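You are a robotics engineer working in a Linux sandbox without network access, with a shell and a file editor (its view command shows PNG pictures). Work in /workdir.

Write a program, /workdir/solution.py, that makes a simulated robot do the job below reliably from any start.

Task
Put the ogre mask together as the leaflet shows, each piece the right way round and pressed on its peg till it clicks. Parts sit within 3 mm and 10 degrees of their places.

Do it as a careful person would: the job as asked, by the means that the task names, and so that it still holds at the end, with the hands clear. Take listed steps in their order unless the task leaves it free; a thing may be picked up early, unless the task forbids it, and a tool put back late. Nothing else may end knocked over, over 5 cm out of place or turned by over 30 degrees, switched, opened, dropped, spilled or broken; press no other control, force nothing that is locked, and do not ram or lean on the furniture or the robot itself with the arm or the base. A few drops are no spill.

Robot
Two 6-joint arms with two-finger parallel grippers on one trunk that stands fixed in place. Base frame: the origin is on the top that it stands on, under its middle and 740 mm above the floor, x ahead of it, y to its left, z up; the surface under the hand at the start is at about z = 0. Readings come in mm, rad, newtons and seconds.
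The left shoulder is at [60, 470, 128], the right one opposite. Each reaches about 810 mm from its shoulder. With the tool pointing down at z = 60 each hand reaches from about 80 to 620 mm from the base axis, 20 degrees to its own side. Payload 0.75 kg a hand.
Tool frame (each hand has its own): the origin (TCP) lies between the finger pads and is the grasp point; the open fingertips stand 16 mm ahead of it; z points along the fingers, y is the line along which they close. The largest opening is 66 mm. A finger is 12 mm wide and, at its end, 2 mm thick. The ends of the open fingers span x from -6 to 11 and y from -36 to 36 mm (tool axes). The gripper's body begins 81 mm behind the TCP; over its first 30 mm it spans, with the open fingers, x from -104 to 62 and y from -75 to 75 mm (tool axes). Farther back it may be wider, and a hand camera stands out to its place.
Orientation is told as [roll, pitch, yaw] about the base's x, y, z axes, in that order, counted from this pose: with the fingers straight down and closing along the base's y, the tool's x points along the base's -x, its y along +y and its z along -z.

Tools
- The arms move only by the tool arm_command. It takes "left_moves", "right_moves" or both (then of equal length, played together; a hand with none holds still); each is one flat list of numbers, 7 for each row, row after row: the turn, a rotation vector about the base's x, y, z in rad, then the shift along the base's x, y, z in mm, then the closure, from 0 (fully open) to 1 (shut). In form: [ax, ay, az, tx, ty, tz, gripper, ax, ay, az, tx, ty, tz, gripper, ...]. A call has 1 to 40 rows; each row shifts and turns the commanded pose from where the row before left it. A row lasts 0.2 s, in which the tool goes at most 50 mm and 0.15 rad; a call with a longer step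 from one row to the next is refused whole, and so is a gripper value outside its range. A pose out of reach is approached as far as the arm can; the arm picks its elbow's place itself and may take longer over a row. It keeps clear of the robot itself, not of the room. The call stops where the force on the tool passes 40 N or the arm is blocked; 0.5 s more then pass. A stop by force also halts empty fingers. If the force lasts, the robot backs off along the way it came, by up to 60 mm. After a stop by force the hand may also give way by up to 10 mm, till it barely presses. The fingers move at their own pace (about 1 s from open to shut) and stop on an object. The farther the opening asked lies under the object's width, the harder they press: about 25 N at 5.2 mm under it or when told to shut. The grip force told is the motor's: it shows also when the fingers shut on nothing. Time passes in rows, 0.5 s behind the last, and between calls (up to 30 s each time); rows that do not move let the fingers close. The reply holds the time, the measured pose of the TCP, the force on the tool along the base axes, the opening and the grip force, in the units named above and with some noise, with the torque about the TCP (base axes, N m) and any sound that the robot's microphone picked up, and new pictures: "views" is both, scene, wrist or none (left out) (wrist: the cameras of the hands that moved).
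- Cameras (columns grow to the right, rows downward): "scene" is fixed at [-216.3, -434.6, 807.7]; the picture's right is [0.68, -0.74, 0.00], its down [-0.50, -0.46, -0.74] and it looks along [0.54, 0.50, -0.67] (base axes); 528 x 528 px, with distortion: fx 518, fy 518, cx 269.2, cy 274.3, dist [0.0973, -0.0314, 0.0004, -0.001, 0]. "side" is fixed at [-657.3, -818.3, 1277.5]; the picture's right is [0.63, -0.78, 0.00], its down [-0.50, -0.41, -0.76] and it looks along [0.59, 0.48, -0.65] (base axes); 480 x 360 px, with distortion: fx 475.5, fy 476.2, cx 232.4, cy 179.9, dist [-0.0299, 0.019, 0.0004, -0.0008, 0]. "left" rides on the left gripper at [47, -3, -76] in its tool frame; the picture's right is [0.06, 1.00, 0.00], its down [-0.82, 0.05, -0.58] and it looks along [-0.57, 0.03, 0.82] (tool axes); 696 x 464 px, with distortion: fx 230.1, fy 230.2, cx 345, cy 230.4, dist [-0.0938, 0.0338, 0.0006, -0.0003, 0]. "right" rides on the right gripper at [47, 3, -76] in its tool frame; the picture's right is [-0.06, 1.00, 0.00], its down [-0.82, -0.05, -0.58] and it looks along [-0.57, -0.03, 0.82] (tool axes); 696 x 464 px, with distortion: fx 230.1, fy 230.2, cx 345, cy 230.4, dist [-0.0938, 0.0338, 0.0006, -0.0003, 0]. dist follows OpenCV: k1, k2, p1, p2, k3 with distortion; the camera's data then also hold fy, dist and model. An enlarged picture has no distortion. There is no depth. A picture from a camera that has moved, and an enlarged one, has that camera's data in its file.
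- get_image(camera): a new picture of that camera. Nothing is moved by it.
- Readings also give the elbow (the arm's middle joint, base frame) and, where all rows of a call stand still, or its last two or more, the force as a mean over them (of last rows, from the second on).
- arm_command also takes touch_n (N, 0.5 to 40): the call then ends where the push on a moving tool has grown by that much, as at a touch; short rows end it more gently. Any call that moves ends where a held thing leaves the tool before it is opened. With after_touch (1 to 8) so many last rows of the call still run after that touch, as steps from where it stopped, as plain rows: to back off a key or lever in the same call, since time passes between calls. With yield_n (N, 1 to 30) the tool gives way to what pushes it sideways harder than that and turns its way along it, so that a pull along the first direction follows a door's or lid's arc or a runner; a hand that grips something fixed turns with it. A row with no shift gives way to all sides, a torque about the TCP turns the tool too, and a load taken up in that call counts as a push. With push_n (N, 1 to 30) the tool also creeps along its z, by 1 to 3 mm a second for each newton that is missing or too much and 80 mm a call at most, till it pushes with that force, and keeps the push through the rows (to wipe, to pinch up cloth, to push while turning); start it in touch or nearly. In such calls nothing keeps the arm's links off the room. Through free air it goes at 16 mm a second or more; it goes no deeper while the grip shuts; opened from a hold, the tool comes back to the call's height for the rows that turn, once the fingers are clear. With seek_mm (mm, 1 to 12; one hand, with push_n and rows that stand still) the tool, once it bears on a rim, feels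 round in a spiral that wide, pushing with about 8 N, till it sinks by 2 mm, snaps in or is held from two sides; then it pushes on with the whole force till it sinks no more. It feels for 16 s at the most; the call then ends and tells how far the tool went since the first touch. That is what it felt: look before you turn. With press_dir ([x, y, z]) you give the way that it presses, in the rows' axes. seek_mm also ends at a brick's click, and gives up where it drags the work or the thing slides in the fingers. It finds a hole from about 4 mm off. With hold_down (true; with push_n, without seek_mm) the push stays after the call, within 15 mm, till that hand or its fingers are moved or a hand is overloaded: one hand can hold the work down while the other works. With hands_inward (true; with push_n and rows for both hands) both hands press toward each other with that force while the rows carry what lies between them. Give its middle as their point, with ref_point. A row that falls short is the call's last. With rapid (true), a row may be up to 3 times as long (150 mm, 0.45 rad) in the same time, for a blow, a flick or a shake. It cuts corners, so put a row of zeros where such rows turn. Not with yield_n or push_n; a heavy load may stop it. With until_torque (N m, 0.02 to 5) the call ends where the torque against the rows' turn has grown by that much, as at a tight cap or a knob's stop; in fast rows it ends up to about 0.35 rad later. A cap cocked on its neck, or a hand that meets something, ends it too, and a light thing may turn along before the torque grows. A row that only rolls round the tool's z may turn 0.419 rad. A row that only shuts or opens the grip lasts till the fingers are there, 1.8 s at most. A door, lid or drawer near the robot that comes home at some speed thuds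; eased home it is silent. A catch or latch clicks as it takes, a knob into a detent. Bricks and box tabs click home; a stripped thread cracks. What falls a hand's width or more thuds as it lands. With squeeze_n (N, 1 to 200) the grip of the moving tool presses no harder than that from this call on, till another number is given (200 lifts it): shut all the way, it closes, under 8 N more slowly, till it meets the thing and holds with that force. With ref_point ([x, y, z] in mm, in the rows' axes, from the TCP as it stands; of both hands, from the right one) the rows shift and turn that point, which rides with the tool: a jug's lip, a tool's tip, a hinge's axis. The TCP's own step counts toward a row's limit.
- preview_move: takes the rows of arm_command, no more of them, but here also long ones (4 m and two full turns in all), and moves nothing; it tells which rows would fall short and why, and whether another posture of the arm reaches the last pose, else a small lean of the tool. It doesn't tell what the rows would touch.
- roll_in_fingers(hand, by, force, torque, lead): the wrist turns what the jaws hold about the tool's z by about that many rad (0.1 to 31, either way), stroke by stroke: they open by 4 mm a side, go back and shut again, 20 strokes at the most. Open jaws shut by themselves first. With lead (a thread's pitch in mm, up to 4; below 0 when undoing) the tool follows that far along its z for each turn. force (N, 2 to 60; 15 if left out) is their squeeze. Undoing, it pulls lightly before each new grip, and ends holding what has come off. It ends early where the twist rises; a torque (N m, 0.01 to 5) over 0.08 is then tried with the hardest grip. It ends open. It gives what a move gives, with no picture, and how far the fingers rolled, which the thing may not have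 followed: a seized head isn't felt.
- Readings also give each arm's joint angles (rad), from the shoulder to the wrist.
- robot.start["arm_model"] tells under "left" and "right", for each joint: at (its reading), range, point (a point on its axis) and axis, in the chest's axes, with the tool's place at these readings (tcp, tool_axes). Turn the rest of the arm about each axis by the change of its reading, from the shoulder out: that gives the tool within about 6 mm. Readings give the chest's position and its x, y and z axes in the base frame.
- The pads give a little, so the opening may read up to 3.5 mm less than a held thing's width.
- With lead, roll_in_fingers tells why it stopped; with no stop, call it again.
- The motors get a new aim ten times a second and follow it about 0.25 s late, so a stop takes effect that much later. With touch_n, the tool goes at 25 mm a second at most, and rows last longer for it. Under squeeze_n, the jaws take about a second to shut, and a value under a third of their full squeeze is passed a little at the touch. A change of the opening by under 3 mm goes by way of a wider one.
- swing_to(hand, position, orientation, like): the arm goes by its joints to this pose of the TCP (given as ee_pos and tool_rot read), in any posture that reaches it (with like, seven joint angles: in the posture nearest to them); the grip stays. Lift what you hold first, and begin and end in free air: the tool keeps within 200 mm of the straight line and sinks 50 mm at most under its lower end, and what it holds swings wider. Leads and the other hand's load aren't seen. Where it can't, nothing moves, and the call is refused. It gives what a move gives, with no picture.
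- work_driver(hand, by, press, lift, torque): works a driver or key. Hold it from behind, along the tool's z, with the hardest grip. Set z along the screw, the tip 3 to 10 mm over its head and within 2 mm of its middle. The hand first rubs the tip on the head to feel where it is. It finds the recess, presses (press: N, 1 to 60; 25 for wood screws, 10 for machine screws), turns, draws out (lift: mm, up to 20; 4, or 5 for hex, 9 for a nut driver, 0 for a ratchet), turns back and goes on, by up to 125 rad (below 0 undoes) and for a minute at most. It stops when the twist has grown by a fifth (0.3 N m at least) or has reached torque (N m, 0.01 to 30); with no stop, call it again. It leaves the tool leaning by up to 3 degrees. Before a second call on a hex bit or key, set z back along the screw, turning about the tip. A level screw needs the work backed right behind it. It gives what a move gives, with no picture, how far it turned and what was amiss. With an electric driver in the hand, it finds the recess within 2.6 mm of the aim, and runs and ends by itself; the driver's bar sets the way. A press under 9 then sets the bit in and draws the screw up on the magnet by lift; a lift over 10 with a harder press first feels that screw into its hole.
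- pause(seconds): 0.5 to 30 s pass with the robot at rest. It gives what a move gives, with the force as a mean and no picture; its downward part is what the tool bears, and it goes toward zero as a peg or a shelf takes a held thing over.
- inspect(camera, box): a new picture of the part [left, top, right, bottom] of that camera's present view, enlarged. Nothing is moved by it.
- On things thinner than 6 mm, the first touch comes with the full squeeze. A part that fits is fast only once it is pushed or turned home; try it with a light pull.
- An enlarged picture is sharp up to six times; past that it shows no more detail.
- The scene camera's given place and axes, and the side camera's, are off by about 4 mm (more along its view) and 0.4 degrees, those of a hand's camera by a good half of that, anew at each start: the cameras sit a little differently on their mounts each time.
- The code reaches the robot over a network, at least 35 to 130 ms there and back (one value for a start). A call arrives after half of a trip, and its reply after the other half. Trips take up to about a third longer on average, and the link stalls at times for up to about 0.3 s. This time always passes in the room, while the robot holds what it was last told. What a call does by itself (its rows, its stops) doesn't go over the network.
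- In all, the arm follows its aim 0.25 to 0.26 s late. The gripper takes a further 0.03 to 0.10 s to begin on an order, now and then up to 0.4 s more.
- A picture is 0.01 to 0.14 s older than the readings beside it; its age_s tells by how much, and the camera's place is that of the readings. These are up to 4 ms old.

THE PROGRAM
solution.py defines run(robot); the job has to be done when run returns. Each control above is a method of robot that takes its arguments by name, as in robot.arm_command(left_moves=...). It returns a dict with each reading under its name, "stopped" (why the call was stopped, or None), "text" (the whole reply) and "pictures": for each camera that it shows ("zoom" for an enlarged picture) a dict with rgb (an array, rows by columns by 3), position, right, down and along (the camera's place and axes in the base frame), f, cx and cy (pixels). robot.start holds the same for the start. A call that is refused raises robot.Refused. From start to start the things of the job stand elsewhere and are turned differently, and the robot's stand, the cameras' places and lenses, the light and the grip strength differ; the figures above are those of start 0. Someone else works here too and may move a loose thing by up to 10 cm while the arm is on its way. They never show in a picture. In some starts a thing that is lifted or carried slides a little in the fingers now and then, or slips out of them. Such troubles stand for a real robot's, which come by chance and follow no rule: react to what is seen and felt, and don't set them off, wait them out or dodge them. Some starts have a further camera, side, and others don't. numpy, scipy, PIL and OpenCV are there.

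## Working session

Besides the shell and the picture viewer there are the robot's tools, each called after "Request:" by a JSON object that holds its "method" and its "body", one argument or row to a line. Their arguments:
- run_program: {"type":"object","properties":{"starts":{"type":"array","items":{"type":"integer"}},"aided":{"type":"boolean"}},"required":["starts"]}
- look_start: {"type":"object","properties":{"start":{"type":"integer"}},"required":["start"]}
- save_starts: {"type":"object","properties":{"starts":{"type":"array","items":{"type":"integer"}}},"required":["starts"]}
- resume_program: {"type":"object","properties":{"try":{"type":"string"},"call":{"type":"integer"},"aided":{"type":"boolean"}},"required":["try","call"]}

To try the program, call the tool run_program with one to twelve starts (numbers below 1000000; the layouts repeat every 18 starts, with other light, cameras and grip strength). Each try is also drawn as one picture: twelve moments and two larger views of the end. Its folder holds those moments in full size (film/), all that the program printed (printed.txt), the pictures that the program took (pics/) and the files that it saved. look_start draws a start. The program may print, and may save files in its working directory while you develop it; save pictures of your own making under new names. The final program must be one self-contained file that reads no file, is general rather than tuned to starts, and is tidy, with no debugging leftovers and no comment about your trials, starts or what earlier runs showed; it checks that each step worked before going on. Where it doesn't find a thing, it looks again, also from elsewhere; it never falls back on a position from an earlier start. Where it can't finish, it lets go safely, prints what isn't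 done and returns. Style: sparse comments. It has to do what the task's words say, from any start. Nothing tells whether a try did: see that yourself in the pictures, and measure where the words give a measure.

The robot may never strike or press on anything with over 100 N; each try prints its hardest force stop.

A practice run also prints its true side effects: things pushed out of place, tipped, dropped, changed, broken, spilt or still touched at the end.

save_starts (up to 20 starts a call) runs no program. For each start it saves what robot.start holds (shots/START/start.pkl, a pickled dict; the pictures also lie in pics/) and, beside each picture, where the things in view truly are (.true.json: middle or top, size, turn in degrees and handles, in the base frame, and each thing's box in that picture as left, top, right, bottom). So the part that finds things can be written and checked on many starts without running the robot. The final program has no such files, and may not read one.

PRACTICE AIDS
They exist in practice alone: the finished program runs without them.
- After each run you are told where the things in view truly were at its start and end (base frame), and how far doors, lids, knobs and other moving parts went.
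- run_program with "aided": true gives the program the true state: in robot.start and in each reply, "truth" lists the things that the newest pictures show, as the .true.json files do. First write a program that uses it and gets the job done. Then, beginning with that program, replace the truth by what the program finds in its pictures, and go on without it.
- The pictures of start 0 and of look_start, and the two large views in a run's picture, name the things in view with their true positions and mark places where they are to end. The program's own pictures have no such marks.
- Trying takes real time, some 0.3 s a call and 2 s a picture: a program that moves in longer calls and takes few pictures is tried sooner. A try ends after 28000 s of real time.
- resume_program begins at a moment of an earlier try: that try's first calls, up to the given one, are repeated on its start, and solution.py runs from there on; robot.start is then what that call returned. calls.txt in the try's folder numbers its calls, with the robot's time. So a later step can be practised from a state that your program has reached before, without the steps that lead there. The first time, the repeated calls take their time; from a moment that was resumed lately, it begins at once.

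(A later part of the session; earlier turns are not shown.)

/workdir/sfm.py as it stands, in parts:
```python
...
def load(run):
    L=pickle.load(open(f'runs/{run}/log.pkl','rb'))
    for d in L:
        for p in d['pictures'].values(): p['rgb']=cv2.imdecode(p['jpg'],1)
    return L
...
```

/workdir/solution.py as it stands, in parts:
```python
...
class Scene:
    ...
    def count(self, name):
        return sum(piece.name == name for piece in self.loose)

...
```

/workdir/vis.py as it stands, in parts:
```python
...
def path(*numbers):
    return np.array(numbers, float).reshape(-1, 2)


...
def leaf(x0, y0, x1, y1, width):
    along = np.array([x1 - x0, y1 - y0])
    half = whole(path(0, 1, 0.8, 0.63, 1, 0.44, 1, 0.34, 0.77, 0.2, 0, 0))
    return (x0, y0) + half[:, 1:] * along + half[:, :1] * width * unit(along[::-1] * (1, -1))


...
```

View /workdir/v/ends.png

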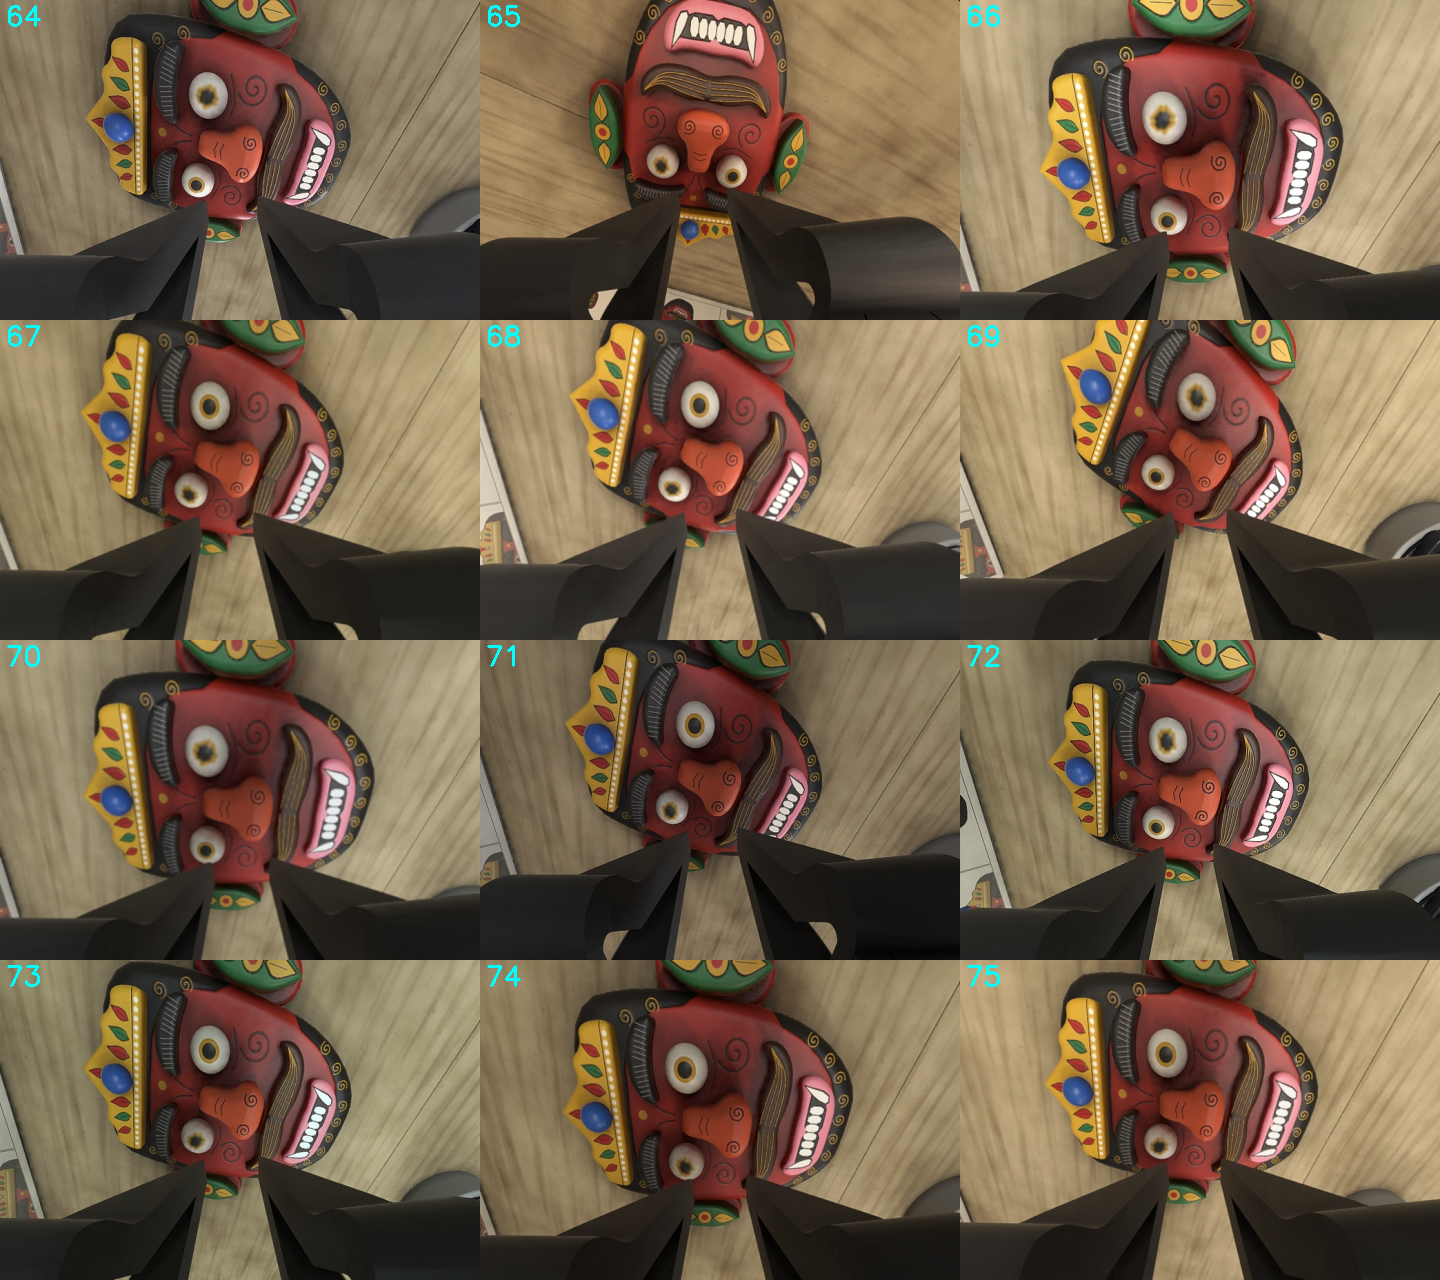

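View /workdir/runs/004_start10/e.png

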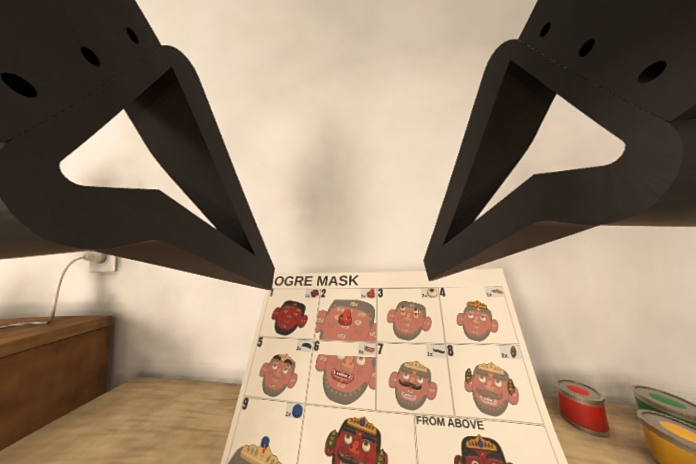

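```bash
cd /workdir; cat > w3.py <<'EOF'
import glob, json, os, numpy as np, cv2
for d in sorted(glob.glob('runs/03[01]_*')):
    ps=sorted(glob.glob(d+'/pics/*.png'),key=lambda p:int(os.path.basename(p).split('_')[0]))
    s=''
    for p in ps:
        n,k=os.path.basename(p)[:-4].split('_'); j=json.load(open(p[:-4]+'.json'))
        if int(n)==0: continue
        z=j['position'][2]
        s+='z' if k=='zoom' else ' %s%s'%(int(n),k[0].upper() if z>215 else k[0])
    print(d[-2:],s)
ims=[cv2.resize(cv2.imread(f'runs/004_start10/{n}.png'),(464,309)) for n in ['g0','g1','g2','g3','g4','g5']]
cv2.imwrite('v/leaf.png',np.vstack([np.hstack(ims[:3]),np.hstack(ims[3:])]))
EOF
python w3.py
```

```text
64 zz 7R 10Rzzz 21Lzzz 30Lzzzzzzzzzz 43Lz 47Lzz 54rzzzzz 95lzzz 124rzzzzz 159lzzz 187rzzzzzz 219r 235lzzz 261rzzzzz 303lzzz 328rzzzzz 361lzzz 385rzzzzz 419lzzz 446rzzzzz 479lzzz 503rzzzzzz 541r 557lzzz 583rzzzzzz 623r 639lzzz 662rzzzzzz 694r 708lzzz 732rzzzzzzz
65 zz 7R 10Rzzz 20lzzz 30Lzzzzzzzzz 41L 44Lzz 48lzzz 75rzzzzz 113rzzzzz 161lzzz 188rzzzzz 230lzzz 256rzzzzz 296lzzz 321rzzzzz 356lzzz 385rzzzzz 420lzzz 445rzzzzz 483lzzz 507rzzzzzz 538r 551lzzz 575rzzzzzz 608r 622lzzz 647rzzzzzz 683r 697lzzz 722rzzzzzz
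66 zz 7R 9Rzzz 21Lzzz 31Lzzzzzzzzzz 44L 48Lz 51lzzz 81rzzzzz 121l 123Lzz 128lzzz 153rzzzzz 194lzzz 219rzzzzz 264lzzz 290rzzzzz 326lzzz 353rzzzzz 395lzzz 420rzzzzzzz 468lzzz 493rzzzzz 525lzzz 549rzzzzzz 585r 600lzzz 628rzzzzzz 659r 673lzzz 697rzzzzzz 726r 741lzzz 765rzzzzzzz
67 zz 9R 13Rzzz 23lzzz 33Lzzzzzzzz 43Lz 47Lzzz 53lzzz 81rzzzzz 119lzzz 151rzzzzz 197lzzz 223rzzzzz 258lzzz 283rzzzzz 321rzzzzz 355lzzz 381rzzzzz 414lzzz 443rzzzzz 475lzzz 501rzzzzzz 528r 542lzzz 566rzzzzzz 599r 612lzzz 636rzzzzzz 674r 687lzzz 711rzzzzzzz
68 zz 7R 10Rzzz 21Lzzz 30Lzzzzzzzzzz 43L 46Lz 49Lz 54lzzz 86rzzzzz 124lzzz 160rzzzzz 195lzzz 222rzzzzz 256lzzz 282rzzzzz 319lzzz 353rzzzzz 386lzzz 414rzzzzzz 447r 462lzzz 491rzzzzz 524lzzz 551rzzzzzz 584r 603lzzz 628rzzzzzz 662r 675lzzz 700rzzzzzz 731r 745lzzz 770rzzzzzzz
69 zz 8R 11Rzzz 21Lzzz 33Lzzzzzzzz 44L 46Lzzz 52lzzz 82rzzzzz 120lzzz 147r 152Rzz 157rzzzzz 192lzzz 218rzzzzz 253lzzz 279rzzzzz 329lzzz 355rzzzzz 387lzzz 413rzzzzz 447lzzz 474rzzzzz 506lzzz 533rzzzzzz 562r 579lzzz 605rzzzzzz 648r 661lzzz 686rzzzzzz 724r 738lzzz 762rzzzzzzz
70 zz 7R 10Rzzz 20Lzzz 32Lzzzzzzzzzzz 47L 49Lzzz 55lzzz 85rzzzzz 128rzzzzz 164lzzz 195rzzzzz 229lzzz 256rzzzzz 297lzzz 326rzzzzz 361lzzz 387rzzzzz 423lzzz 449rzzzzz 486lzzz 512rzzzzz 541r 552r 573r 592r 618r 633lzzz 657rzzzzzz 691r 705lzzz 729rzzzzzz 771r 783lzzz 810rzzzzzzz
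71 zz 7R 10Rzzz 21Lzzz 31Lzzzzzzzz 41Lz 45Lzzz 50lzzz 79rzzzzz 117lzzz 145rzzzzz 183lzzz 209rzzzzz 247lzzz 273rzzzzz 308lzzz 334rzzzzz 373lzzz 397rzzzzz 432rzzzzz 469lzzz 498rzzzzzz 529r 543lzzz 567rzzzzzz 598r 611lzzz 635rzzzzzz 668r 683lzzz 706rzzzzzzz
72 zz 7R 9Rzzz 19lzzz 31Lzzzzzzzz 41Lz 46Lzz 52rzzzzz 91l 94Lz 97lzzz 126rzzzzz 164lzzz 191rzzzzz 235lzzz 263rzzzzz 302lzzz 327rzzzzz 366lzzz 390rzzzzz 424lzzz 451rzzzzz 486lzzz 537rzzzzzz 573r 588lzzz 614rzzzzzz 645r 658lzzz 686rzzzzzz 720r 732lzzz 756rzzzzzzz
73 zz 7R 9Rzzz 21Lzzz 30Lzzzzzzzzz 42Lzz 49rzzzzz 96rzzzzz 147rzzzzz 190lzzz 220rzzzzz 261rzzzzz 298lzzz 324r 326Rz 329rzzzzz 363lzzz 388rzzzzz 426lzzz 451rzz 470Rzzzz 512Rzzzz 529rzzzzzz 562r 576lzzz 602rzzzzzz 638r 653lzzz 679rzzzzzz 710r 726lzzz 752rzzzzzzz
74 zz 7R 10Rzzz 20Lzzz 32Lzzzzzzzzz 43Lz 47Lz 50lzzz 80rzzzzz 128lzzz 155rzzzzz 190lzzz 222rzzzzz 257lzzz 284rzzzzz 326rzzzzz 369lzzz 398rzzzzz 434lzzz 459rzzzzz 493lzzz 518rzzzzzz 556r 571lzzz 595rzzzzzz 631r 645lzzz 669rzzzzzz 713r 726lzzz 750rzzzzzzz
75 zz 7R 10Rzzz 20Lzzz 29Lzzzzzzzzzz 42L 45Lz 49lzzz 80rzzzzz 117rzzzzz 155l 157Lz 160lzzz 189rzzzzz 223lzzz 248rzzzzz 298lzzz 324rzzz 350rzzzzz 390lzzz 414rzzzzz 450lzzz 476rzzzzz 510lzzz 542rzzzzzz 578r 600r 612r 628lzzz 653rzzzzzz 685r 701lzzz 727rzzzzzz 767r 779lzzz 804rzzzzzzz
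```

View /workdir/v/leaf.png

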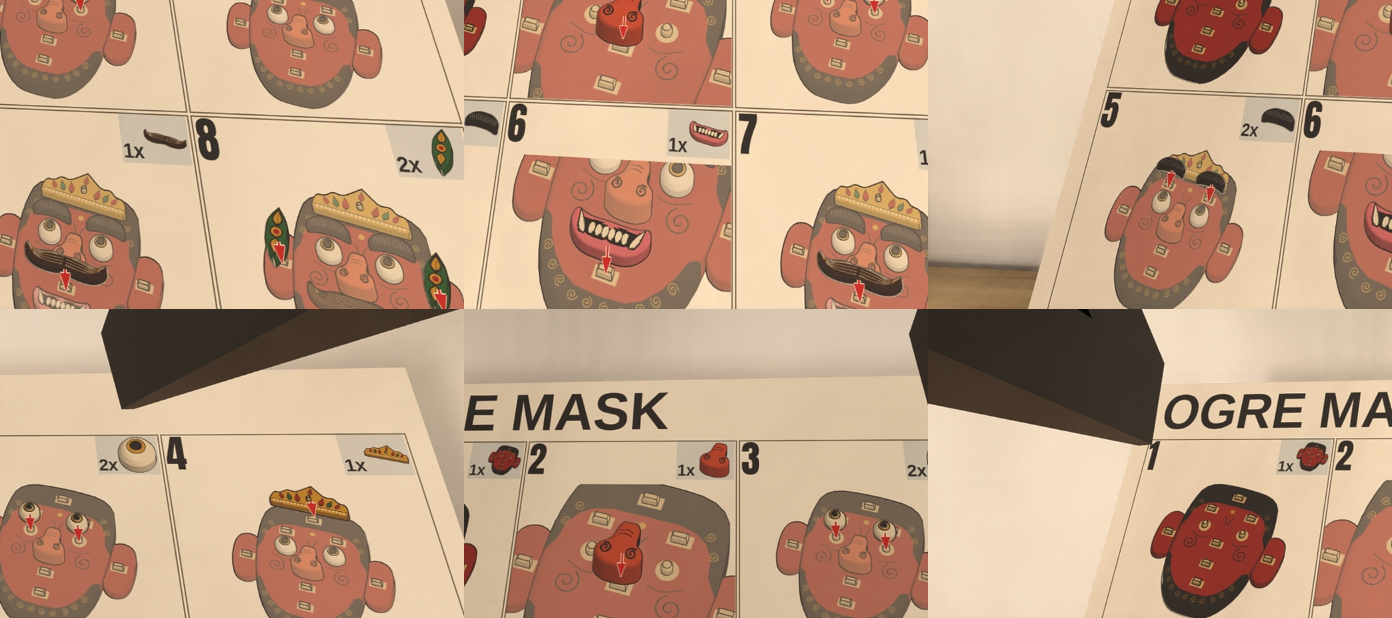

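```bash
cd /workdir; cat > w4.py <<'EOF'
import glob, os, sys, cv2, numpy as np
def sheet(items,out,cols=4):
    tiles=[]
    for run,lo,hi in items:
        for p in sorted(glob.glob(f'runs/03?_start{run}/pics/*.png'),key=lambda p:int(os.path.basename(p).split('_')[0])):
            n=int(os.path.basename(p).split('_')[0])
            if lo<=n<=hi:
                im=cv2.resize(cv2.imread(p),(390,260),interpolation=cv2.INTER_AREA)
                cv2.putText(im,f'{run}:{n}',(5,22),0,0.7,(255,255,0),2); tiles.append(im)
    while len(tiles)%cols: tiles.append(0*tiles[0])
    cv2.imwrite(out,np.vstack([np.hstack(tiles[i:i+cols]) for i in range(0,len(tiles),cols)])); print(out,len(tiles))
sheet([(73,451,478),(73,512,516),(75,324,350)],'v/s1.png')
sheet([(70,512,618),(75,560,612)],'v/s2.png')
sheet([(66,121,123),(69,147,152),(72,91,94),(73,324,326),(75,155,157),(66,435,466)],'v/s3.png')
EOF
python w4.py
```

```text
v/s1.png 12
v/s2.png 20
v/s3.png 16
```

View /workdir/v/s1.png

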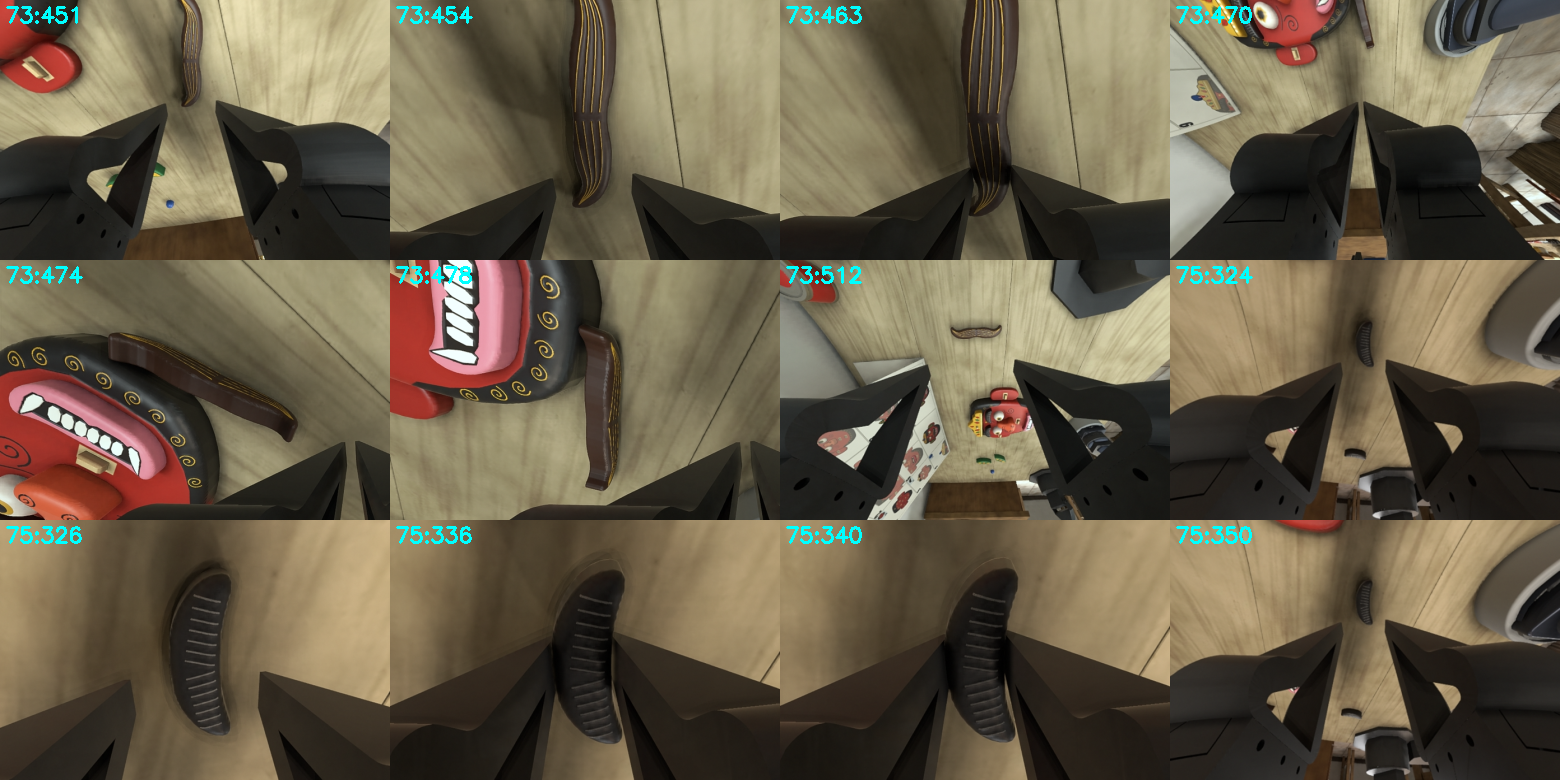

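View /workdir/v/s2.png

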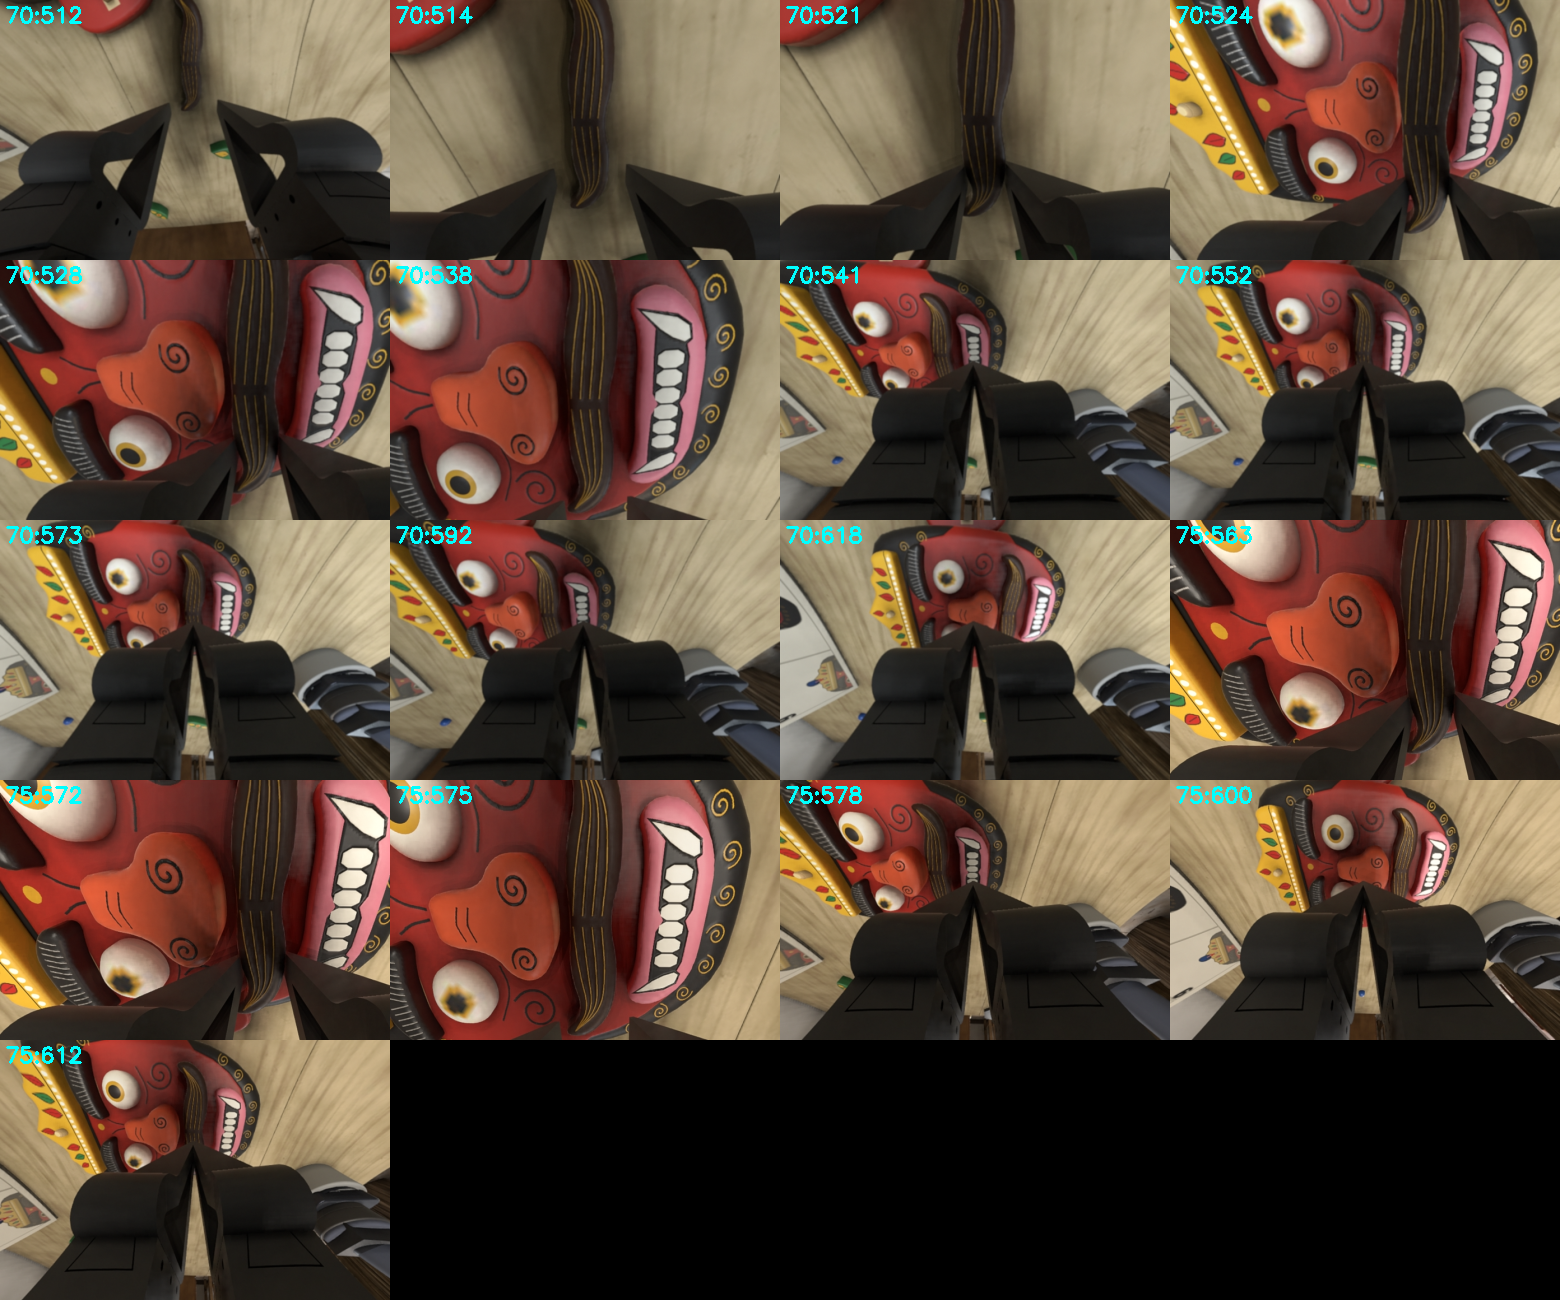

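View /workdir/v/s3.png

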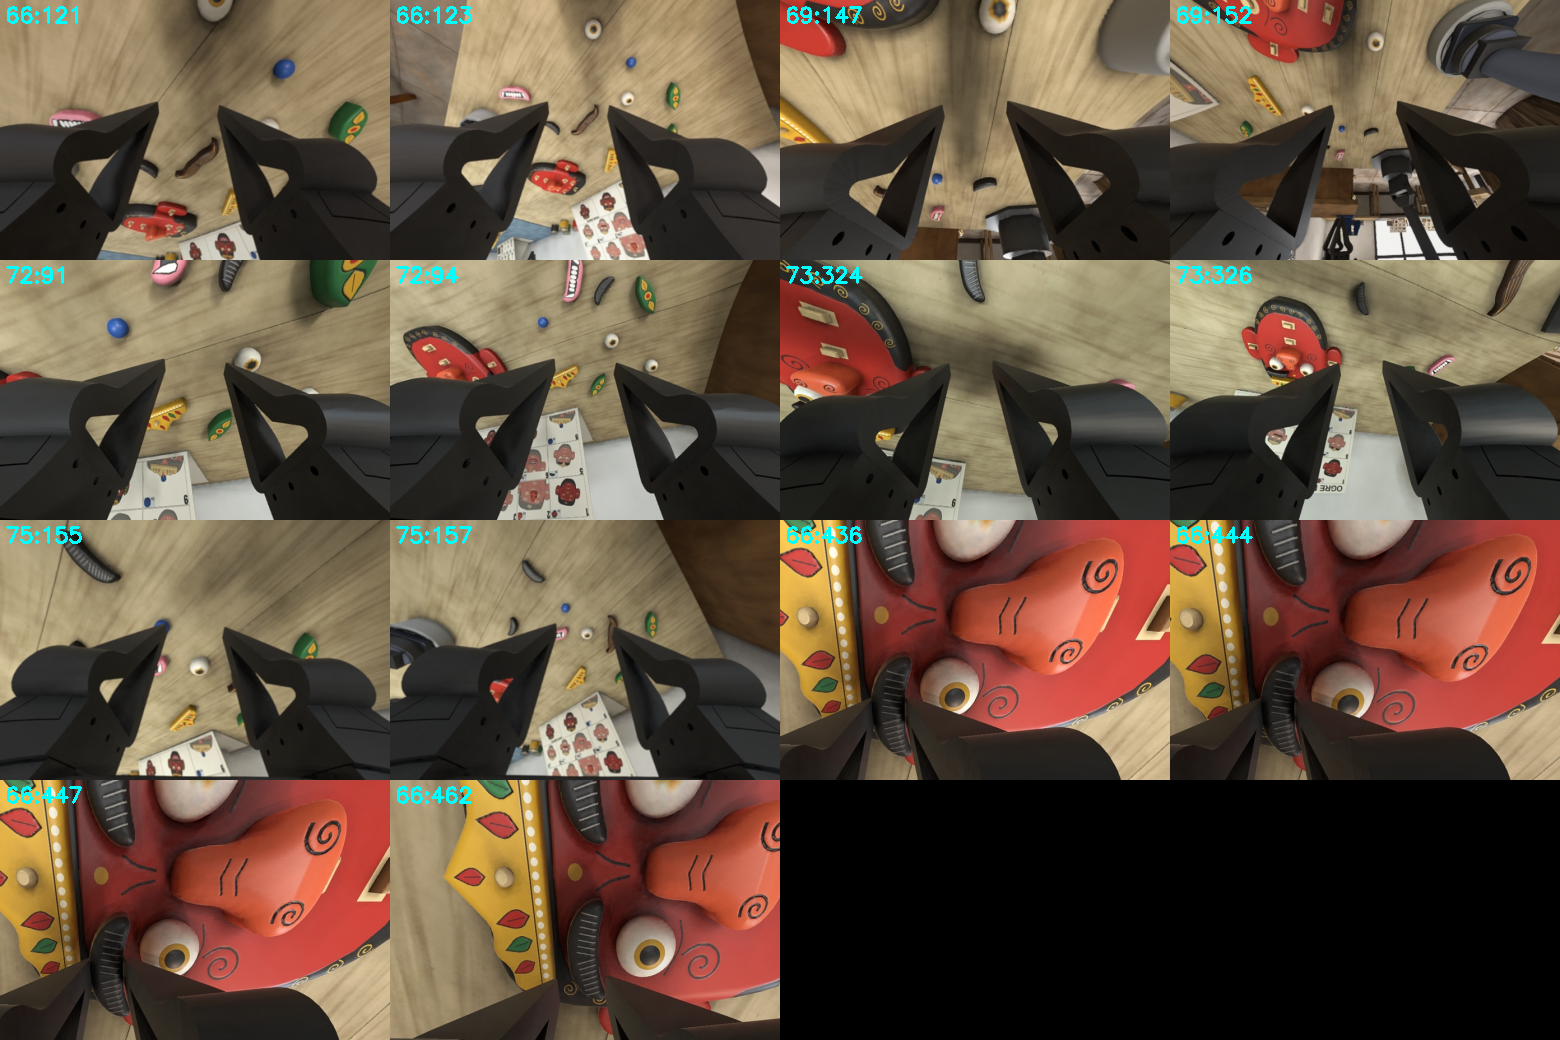

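```bash
cd /workdir; cp solution.py v/solution_031.py; cp -r src v/src_031; cat > w5.py <<'EOF'
import pickle, glob, numpy as np
for d in sorted(glob.glob('runs/02[2-9]_*')):
    try: L=pickle.load(open(d+'/log.pkl','rb'))
    except Exception: continue
    ev=[(i,str(e.get('heard'))) for i,e in enumerate(L) if e.get('heard') and ('pop' in str(e['heard']))]
    n=sum(str(e.get('heard')).count('snap') for e in L)
    print(d[5:],n,ev)
EOF
python w5.py; cat trace.py; cat src/c_parts.py
```

```text
022_start13 7 []
022_start14 7 []
022_start15 13 [(541, 'pop'), (781, 'pop')]
022_start16 11 []
022_start17 11 []
022_start18 11 []
022_start24 0 []
022_start26 7 []
023_start13 11 []
023_start26 11 []
024_start27 5 []
024_start28 11 []
024_start29 2 []
025_start31 3 []
025_start32 4 []
025_start33 2 []
025_start34 2 []
025_start35 3 []
025_start37 2 []
026_start38 11 []
026_start39 11 []
026_start40 11 []
026_start41 11 []
026_start42 11 []
026_start43 11 []
027_start44 4 []
027_start45 4 []
027_start46 4 []
027_start47 4 []
027_start48 4 []
028_start50 11 []
028_start53 11 []
028_start54 11 []
028_start55 11 []
028_start56 11 []
028_start57 11 []
028_start58 11 []
028_start59 11 []
028_start60 11 []
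029_start49 11 []
029_start51 11 []
029_start52 11 []
029_start61 11 []
029_start62 11 []
029_start63 11 []
import traceback
OUT=[]; DEPTH=[0]; ROB=[None]; N=[0]; LASTFIT=[None]
def fmt(x):
    if isinstance(x,np.ndarray) and x.shape==(4,4): return f'<{x[0,3]:.1f} {x[1,3]:.1f} {x[2,3]:.1f} | '+' '.join(f'{v:.1f}' for v in np.degrees(np.r_[lean_of(x)[:2],yaw_of(x)]))+'>'
    if isinstance(x,Arm): return x.side[0].upper()
    if isinstance(x,Thing): return x.name+fmt(x.place())
    if isinstance(x,Fit): return f'fit({x.share:.2f},{x.count:.0f})'
    if isinstance(x,(View,Job,cKDTree)) or callable(x): return ''
    if isinstance(x,(float,np.floating)): return f'{x:.2f}'
    if isinstance(x,np.ndarray): return str(x.round(2))
    if isinstance(x,(tuple,list)): return '('+' '.join(fmt(v) for v in x[:4])+')'
    return str(x)
def note(s):
    OUT.append(f'{len(ROB[0].log):4d} '+' '*DEPTH[0]+s)
    with open('trace.txt','a') as f: f.write(OUT[-1]+'\n')
def traced(cls,name,after=None,enter=False):
    f=getattr(cls,name)
    def g(*a,**k):
        head=name+' '+' '.join(s for s in map(fmt,a) if s); n=len(ROB[0].log)
        if enter: note('> '+head); DEPTH[0]+=1
        try: r=f(*a,**k)
        except Setback as e:
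            if enter: DEPTH[0]-=1
            note(f'!! {name}: {e}'); raise
        except Exception as e:
            if enter: DEPTH[0]-=1
            note(f'!! {name}: EXC {e!r} '+traceback.format_exc()[-400:].replace('\n',' | ')); raise
        if enter: DEPTH[0]-=1
        if not enter or after: note(('< '+name if enter else head)+f' -> {fmt(r)} [{len(ROB[0].log)-n}] '+(after(*a) if after else ''))
        return r
    setattr(cls,name,g)
def overlay(view,model,place,im,col):
    if not isinstance(model,Model): return
    P=[model.surface(model.edges[None,:,:2])[0]] if len(model.edges) else []
    if model is not MASK: P.append(silhouette(model,view,place)[0])
    for u in view.pixel(carry(place,np.vstack(P))):
        if view.shows(u): cv2.circle(im,tuple(np.round(u*16).astype(int)),12,col,-1,cv2.LINE_AA,4)
_fit=fit_bodies
def fit_bodies(bodies,view,guess,slack,steps):
    f=_fit(bodies,view,guess,slack,steps); LASTFIT[0]=f
    ROB[0].log[view.index].setdefault('fits',[]).append(([(next((n for n,m in PIECES.items() if m is b[0]),'mask' if b[0] is MASK else None),b[1]) for b in bodies],guess,f.place,f.share,f.count))
    return f
_init=View.__init__
def init(s,p): _init(s,p); s.index=len(ROB[0].log)-1
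View.__init__=init
lf=lambda *a: fmt(LASTFIT[0])
for n in ('fetch','mount','bring_near','pick','put_down','recover','press','calibrate','find_mask','look_round','move_stray','retrieve','set_aside','review'): traced(Job,n,enter=True)
def true_of(name,near=None):
    for d in ROB[0].log[::-1][:6]:
        T=d.get('truth') or []; T=T.get('things',[]) if isinstance(T,dict) else T
        T=[t for t in T if NM.get(t['name'],t['name'])==name and 'centre' in t]
        if T: return ' true '+' '.join(f"{t['centre']} yaw {t.get('yaw')} tilt {t.get('tilt')}" for t in T)
    return ''
traced(Job,'find_stray',lambda s,n,*a: true_of(n),enter=True); traced(Job,'odd_spots'); traced(Job,'take',lambda s,a,*r: f'w {a.width}')
traced(Job,'study',lambda s,n,*r: true_of(n),enter=True)
_far=fit_all_round
def fit_all_round(model,looks,place,k):
    s,p=_far(model,looks,place,k)
    if k==[1]: note(f'all round {s:.2f} tilt {np.degrees(tilt_of(p)):.0f} mid {carry(p,model.corners().mean(0)).round(1)}')
    return s,p
traced(Job,'search_mask',lambda s,*a: lf()+fmt(s.mask)); traced(Job,'see_mask',lambda s,*a: lf()+fmt(s.mask))
traced(Job,'see_piece',lambda s,a,p,r: lf()+fmt(p)); traced(Job,'spot_pieces',lambda s,*a:' '.join(f'{p.name[:4]}({p.place()[0,3]:.0f},{p.place()[1,3]:.0f})' for p in s.loose))
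traced(Job,'offset',lambda s,a,v,e: lf()+fmt(inv(s.mask.place()@e[1])@a.eye()@LASTFIT[0].place))
traced(Arm,'push',lambda a,t,f: f'snaps {a.snaps} free {a.free_load:.1f} '+fmt(inv(t)@a.grip()@a.hold))
traced(Job,'see_both',lambda s,a: a.held+' rel '+fmt(inv(s.mask.place()@pose(STEPS[len(s.mounted)][1]))@a.grip()@a.hold))
traced(Arm,'see_held',lambda a,*v: lf()+f' w {a.width} grasp '+fmt(inv(a.hold))); traced(Arm,'find_fingers',lambda a: lf()+str(a.knows_fingers))
traced(Arm,'descend',lambda a,t,*r: fmt(inv(t)@a.grip()@a.hold))
_note=Drive.note
def dn(s,r):
    _note(s,r)
    if r.get('stopped') or r.get('heard') or 'out of reach' in r.get('text',''): note(f'** {s.side} {r.get("stopped")} heard={r.get("heard")} '+' '.join(l for l in r['text'].split('\n') if 'out of reach' in l)[:200])
Drive.note=dn
_persist=Job.persist
def persist(s,work,n):
    JOB[0]=s
    def w():
        try: return work()
        except Setback: raise
        except Exception as e: note(f'!! top: EXC {e!r} '+traceback.format_exc()[-400:].replace('\n',' | ')); raise
    return _persist(s,w,n)
Job.persist=persist; JOB=[None]
_run=run
def run(robot):
    ROB[0]=robot=Logged(robot); t0=time.process_time()
    try: _run(robot)
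    except Exception: note(traceback.format_exc()); print(traceback.format_exc()[-600:])
    finally:
        robot.save(); open('trace.txt','w').write('\n'.join(OUT)+'\n')
        bad=[l.split('!!')[1].strip() for i,l in enumerate(OUT) if '!!' in l and '!!' not in OUT[i-1]]
        print(f'cpu {time.process_time()-t0:.0f}', 'mounted', len(JOB[0].mounted), 'setbacks', len(bad), [b[:70] for b in bad[:4]])


def painted_leaf(colour, x0, y0, x1, y1, width, rim):
    tip = unit(np.array([x1 - x0, y1 - y0])) * rim
    return [(BLACK, leaf(x0, y0, x1, y1, width), 0),
            (colour, leaf(*(x0, y0) + 1.5 * tip, *(x1, y1) - 2.6 * tip, width - rim), 0)]


# Each piece has its origin at the mouth of its socket and lies as on the mask.
PIECES = {
    'nose': Model(
        ORANGE, whole(path(0, 28.4, 5.7, 28.3, 7.1, 27.6, 8.5, 25.9, 9.7, 22.6, 10.4, 18.2, 10.7, 13.2, 11.5, 8.1,
                           12.9, 3.6, 14.7, 0.8, 17.6, -1.5, 19.9, -4.2, 21.3, -8, 21.5, -11.4, 20.7, -14.9,
                           18.3, -18.5, 14.5, -21.1, 9.5, -22.9, 4.4, -23.6, 0, -23.7)),
        21.4, 30, 8,
        [(BLACK, spiral(12, -12, 57, 6, 0.7, 612), 0.9),
         (BLACK, path(-6, 13, 0, 15, 6, 13), 0.65), (BLACK, path(-6, 8, 0, 10, 6, 8), 0.65)],
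        ridge=path(-12, 1, 0, 0.92, 12, 0.785, 29, 0.6)),
    'eye': Model(IVORY, oval(0, 0, 15.05, n=48), 7.2, 19, 15,
                 [(GOLD, oval(0, 0, 7.55), 0), (BLACK, oval(0, 0, 4.95), 0)], period=0),
    'diadem': Model(
        GOLD, whole(path(0, 31.9, 7.2, 25.3, 15.1, 18.7, 19.7, 15.9, 24.3, 14.8, 27.5, 15.1, 31.5, 15.6, 34.4, 14.9,
                         37.1, 12.8, 40.7, 9.7, 44.6, 8, 49.2, 7.8, 52.2, 6.3, 54.8, 2.3, 56.4, -2.9, 57, -8.2,
                         56.1, -11.6, 54.1, -12.7, 0, -13)),
        12.4, 15, 5,
        painted_leaf(RED, 0, 12.2, 0, 25.9, 3.5, 0.45) + painted_leaf(RED, 15.9, -5, 19.2, 11.4, 4.1, 0.5)
        + painted_leaf(GREEN, 26.9, -4.9, 31.7, 9.4, 3.7, 0.45) + painted_leaf(RED, 37.9, -4.7, 43.9, 7.1, 3.2, 0.45)
        + [(BLACK, path(-53, -7, 53, -7), 0.5)] + [(WHITE, oval(x, -9.7, 1.6, n=12), 0) for x in range(0, 51, 5)]),
    'eyebrow': Model(
        BLACK, whole(path(0, 9.5, 6, 9.2, 12.9, 7.8, 18.5, 5.3, 22.5, 1.6, 24.8, -2.5, 25.5, -6.2, 24.8, -8.7,
                          22.2, -9.5, 17.2, -8.5, 9.7, -6.7, 4.7, -6.1, 0, -6)),
        11.7, 15, 4.6,
        [(WHITE, path(3 + 3 * i, 4.85 - 0.6 * i, 1.2 + 3 * i, -3.9 - 0.37 * i), 0.45) for i in range(7)]),
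    'mouth': Model(
        PINK, whole(path(0, 11.7, 15.3, 11.3, 22, 11.8, 27, 13.1, 30.7, 14.5, 32.7, 14.6, 34.8, 13.3, 36.4, 10.3,
                         36.9, 7, 36.3, 2.4, 34, -2.9, 30, -7.6, 24.7, -11.5, 18.7, -13.7, 12.7, -14.6, 0, -14.8)),
        12.1, 14.8, 5,
        [(BLACK, whole(path(0, 3.7, 4, 5.9, 13.2, 6.5, 24.7, 6.5, 31, 13.6, 28.8, -0.85, 25.9, -6.5, 21.3, -7.5,
                            19.8, -5.9, 15.9, -7.3, 4, -7.7, 0, -5.8)), 0),
         (WHITE, path(30, 11.6, 27.9, -0.65, 25.4, -5.7, 21.6, -6.7, 20.7, -4.8, 21.9, -0.65, 25.2, 5.8), 0)]
        + [(WHITE, whole(path(0, 5.1, 1.5, 5.1, 2.8, 2.3, 2.8, -2.3, 1.5, -5.1, 0, -5.1)) + (x, -0.15), 0)
           for x in (3.1, 9.35, 15.6)]),
    'moustache': Model(
        BROWN, whole(path(0, 7.9, 5, 8.15, 13.7, 8.85, 21, 8.4, 28.3, 6.8, 34.3, 5.4, 38.3, 5, 42.3, 5.5, 46, 7.5,
                          49.3, 10.8, 51.3, 12.3, 52.8, 11.6, 54, 7.8, 53.6, 3.8, 51.2, -0.7, 46.4, -6, 40.3, -9.7,
                          33, -11.6, 23, -12.25, 15.7, -11.75, 9, -10.25, 4.3, -9.4, 0, -9.25)),
        12, 15.2, 6.5,
        [(GOLD, path(*line, 50, 7.8), 0.6) for line in [
            (2, 6.9, 15.7, 5.3, 25.7, 3.2, 31, 2.1, 35.5, 1.75, 40, 2.3, 43, 3.4, 46, 5.1),
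            (2, 2.85, 16.3, 1.4, 26.3, 0, 33, -0.6, 37.5, -0.2, 41, 1, 44, 2.9),
            (2, -1.15, 16.3, -2.6, 26.3, -3.3, 32.3, -3.3, 36, -2.5, 39.5, -1, 43, 1.3),
            (2, -5.15, 12, -6.3, 19, -6.7, 26.3, -6.55, 33, -5.7, 38, -3.7, 42, -0.8, 46, 3.2)]]),
    'ear ornament': Model(
        GREEN, whole(path(0, 35.8, 4.8, 29, 8.7, 22.3, 11.2, 16, 12.3, 9.7, 12.7, 0, 12.3, -9.7, 11.2, -16,
                          8.7, -22.3, 4.8, -29, 0, -35.8)),
        16.5, 20, 6,
        painted_leaf(GOLD, 0, 7.55, 0, 31.8, 5.6, 0.6) + painted_leaf(GOLD, 0, -7.55, 0, -31.8, 5.6, 0.6)
        + [(BLACK, oval(0, 0, 7.15), 0), (GOLD, oval(0, 0, 6.6), 0), (RED, oval(0, 0, 3.5), 0)], period=np.pi),
    'jewel': Model(BLUE, oval(0, 0, 9.95, n=48), 6.7, 16, 10, period=0),
}
```

```bash
cd /workdir; cat src/b_models.py | sed -n 1,110p; grep -n -B2 -A22 "def finger_cover" src/*.py; sed -n '524,545p' runs/031_start70/calls.txt; ls runs/031_start70/pics | sort -n | head -12
```

```text
# ---------------------------------------------------------------- models

WOOD, PALE, RED, BLACK = (160, 135, 90), (205, 175, 120), (190, 55, 45), (50, 44, 40)
GOLD, WHITE, GREEN, BLUE = (205, 150, 45), (225, 215, 190), (58, 104, 53), (48, 73, 122)
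ORANGE, PINK, BROWN, IVORY = (225, 90, 48), (230, 134, 130), (74, 53, 40), (215, 199, 163)


def path(*numbers):
    return np.array(numbers, float).reshape(-1, 2)


def whole(half):
    """The closed outline of which this is the right half, from the top down."""
    return np.vstack([half, half[-2:0:-1] * (-1, 1)])


def oval(x, y, a, b=None, n=32):
    t = (np.arange(n) + 0.5) * 2 * np.pi / n
    return np.c_[x + a * np.sin(t), y + (b or a) * np.cos(t)]


def oblong(x, y, a, b):
    return path(a, b, a, -b, -a, -b, -a, b) + (x, y)


def spiral(x, y, start, outer, inner, sweep):
    t = np.linspace(0, 1, 60)
    angle, radius = np.radians(start + sweep * t), outer + (inner - outer) * t
    return np.c_[x + radius * np.cos(angle), y + radius * np.sin(angle)]


def leaf(x0, y0, x1, y1, width):
    along = np.array([x1 - x0, y1 - y0])
    half = whole(path(0, 1, 0.8, 0.63, 1, 0.44, 1, 0.34, 0.77, 0.2, 0, 0))
    return (x0, y0) + half[:, 1:] * along + half[:, :1] * width * unit(along[::-1] * (1, -1))


def resample(line, step, closed):
    """Points at even steps along a line, with their left-hand normals."""
    line = np.vstack([line, line[:1]]) if closed else line
    run = np.r_[0, np.cumsum(norm(np.diff(line, axis=0)))]
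    count = max(2, int(round(run[-1] / step)))
    at = lambda s: np.c_[np.interp(s, run, line[:, 0]), np.interp(s, run, line[:, 1])]
    s = (np.arange(count) + 0.5) * run[-1] / count
    return at(s), unit(at(s + 0.2) - at(s - 0.2))[:, ::-1] * (-1, 1)


def lookup(image, uv):
    """Bilinear values of an image at points (..., 2); 0 outside it."""
    grid = uv.reshape(-1, uv.shape[-2], 2).astype(np.float32)
    values = cv2.remap(image, grid, None, cv2.INTER_LINEAR)
    return values.reshape(uv.shape[:-1] + image.shape[2:])


def fill(image, uv, colour, line=cv2.LINE_8):
    cv2.fillPoly(image, [np.round(np.clip(uv, -1e5, 1e5) * 16).astype(np.int32)], colour, line, 4)


class Model:
    """An upright body with a rounded, painted top. Marks are (colour, line, width),
    filled where the width is 0, and are painted on both sides of the y axis. It looks
    the same after a turn by `period`, which is 0 for a round one."""
    SCALE = 8

    def __init__(self, colour, outline, wall, top, rounding, marks=(), ridge=None, period=2 * np.pi):
        self.colour, self.outline, self.marks, self.period = colour, outline, marks, period
        self.wall, self.top, self.rounding, self.ridge = wall, top, rounding, ridge
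        self.radius = norm(outline).max()
        self.rim, self.outward = resample(outline, 1.2, True)
        self.span = int(self.radius) + 10
        size = 2 * self.span * self.SCALE + 1
        inside = np.zeros((size, size), np.uint8)
        fill(inside, self.texel(outline), 1)
        self.depth = np.maximum(cv2.distanceTransform(inside, cv2.DIST_L2, 5) - 1, 0) / self.SCALE
        texture = np.full((size, size, 3), colour, np.uint8)
        edges = []
        for paint, line, width in marks:
            for side in (1, -1) if abs(line[:, 0].min() + line[:, 0].max()) > 0.1 else (1,):
                uv = self.texel(line * (side, 1))
                if width:
                    cv2.polylines(texture, [np.round(uv * 16).astype(np.int32)], False, paint,
                                  max(1, round(width * self.SCALE) - 1), cv2.LINE_AA, 4)
                else:
                    fill(texture, uv, paint)
                edges.append(np.hstack(resample(line * (side, 1), 1.5, not width)))
        self.edges = np.vstack(edges) if edges else np.zeros((0, 4))
        self.texture = texture

    @cached_property
    def underside(self):
        """The flat base with the socket. Except on the round pieces, it bears the top's marks."""
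        hollow = tuple(int(0.45 * value) for value in self.colour)
        marks = [*self.marks, (hollow, oblong(0, 0, 7.35, 3.85), 0)]
        return Model(self.colour, self.outline, 0, 0, 1, marks if self.period else [(hollow, 0.365 * self.outline, 0)])

    @cached_property
    def facets(self):
        """Points all over the surface, and the outward area that each stands for."""
        cell = np.sqrt((self.depth > 0).sum() / 45) / self.SCALE
        xy = (np.dstack(np.indices((41, 41))).reshape(-1, 2) - 20.0) * cell
        xy = xy[lookup(self.depth, self.texel(xy[None]))[0] > 0]
        rim, outward = resample(self.outline, cell, True)
        heights = self.height((rim - 0.2 * self.rounding * outward)[None]).T
        walls = [np.c_[rim, part * heights, outward * heights * cell / 3, 0 * heights] for part in (0.1, 0.5, 0.9)]
        caps = [np.c_[xy, z, 0 * xy, np.full(len(xy), side * cell ** 2)]
                for z, side in ((self.height(xy[None])[0], 1), (np.zeros(len(xy)), -1))]
        return np.hsplit(np.vstack(walls + caps).astype(np.float32), 2)

src/d_vision.py-371-
src/d_vision.py-372-
src/d_vision.py:373:def finger_cover(view, grip, width):
src/d_vision.py-374-    """The pixels that the fingers may hide; `grip` is the grip's pose in the camera's frame."""
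src/d_vision.py-375-    hidden = view.blank()
src/d_vision.py-376-    for side in (1, -1):
src/d_vision.py-377-        for section in ([(-5.4, 5.4, 0, 2.3), (-14, 14, 50, 33)], [(-12, 30, 42, 90), (-12, 30, 72, 90)]):
src/d_vision.py-378-            corners = [(x, side * (width / 2 + y), z) for x0, x1, z, thick in section
src/d_vision.py-379-                       for x in (x0, x1) for y in (-0.3, thick)]
src/d_vision.py-380-            view.cover(hidden, carry(grip, corners))
src/d_vision.py-381-    return hidden
src/d_vision.py-382-
src/d_vision.py-383-
src/d_vision.py-384-def peg_cover(view, mask):
src/d_vision.py-385-    """The pixels behind the pegs; `mask` is the mask's pose in the camera's frame."""
src/d_vision.py-386-    hidden = view.blank()
src/d_vision.py-387-    for peg, foot in [(peg, oblong(0, 0, 7.1, 3.5)) for peg in FLAT_PEGS] + [(EYE_PEG, oval(0, 0, 5.2, n=12))]:
src/d_vision.py-388-        solid = np.vstack([np.c_[foot * size, np.full(len(foot), z)] for size, z in ((1, 0), (0.8, PEG_HEIGHT))])
src/d_vision.py-389-        for side in (1, -1):
src/d_vision.py-390-            view.cover(hidden, carry(mask, (solid + peg) * (side, 1, 1)))
src/d_vision.py-391-    return hidden
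src/d_vision.py-392-
src/d_vision.py-393-
src/d_vision.py-394-def mask_cover(view, mask):
src/d_vision.py-395-    hidden = view.blank()
524 669.6 s arm_command
525 670.9 s arm_command
526 671.9 s arm_command
527 672.9 s arm_command
528 674.0 s arm_command
529 675.0 s arm_command
530 676.0 s arm_command
531 677.0 s arm_command
532 678.0 s arm_command
533 679.1 s arm_command
534 680.1 s arm_command
535 681.1 s arm_command
536 682.1 s arm_command
537 683.1 s arm_command
538 684.2 s arm_command
539 685.2 s arm_command
540 687.0 s arm_command
541 688.3 s arm_command
542 688.4 s get_image
543 690.2 s arm_command
544 691.4 s arm_command
545 692.5 s arm_command
000_left.json
000_left.png
000_right.json
000_right.png
000_scene.json
000_scene.png
000_side.json
000_side.png
002_zoom.json
002_zoom.png
005_zoom.json
005_zoom.png
```

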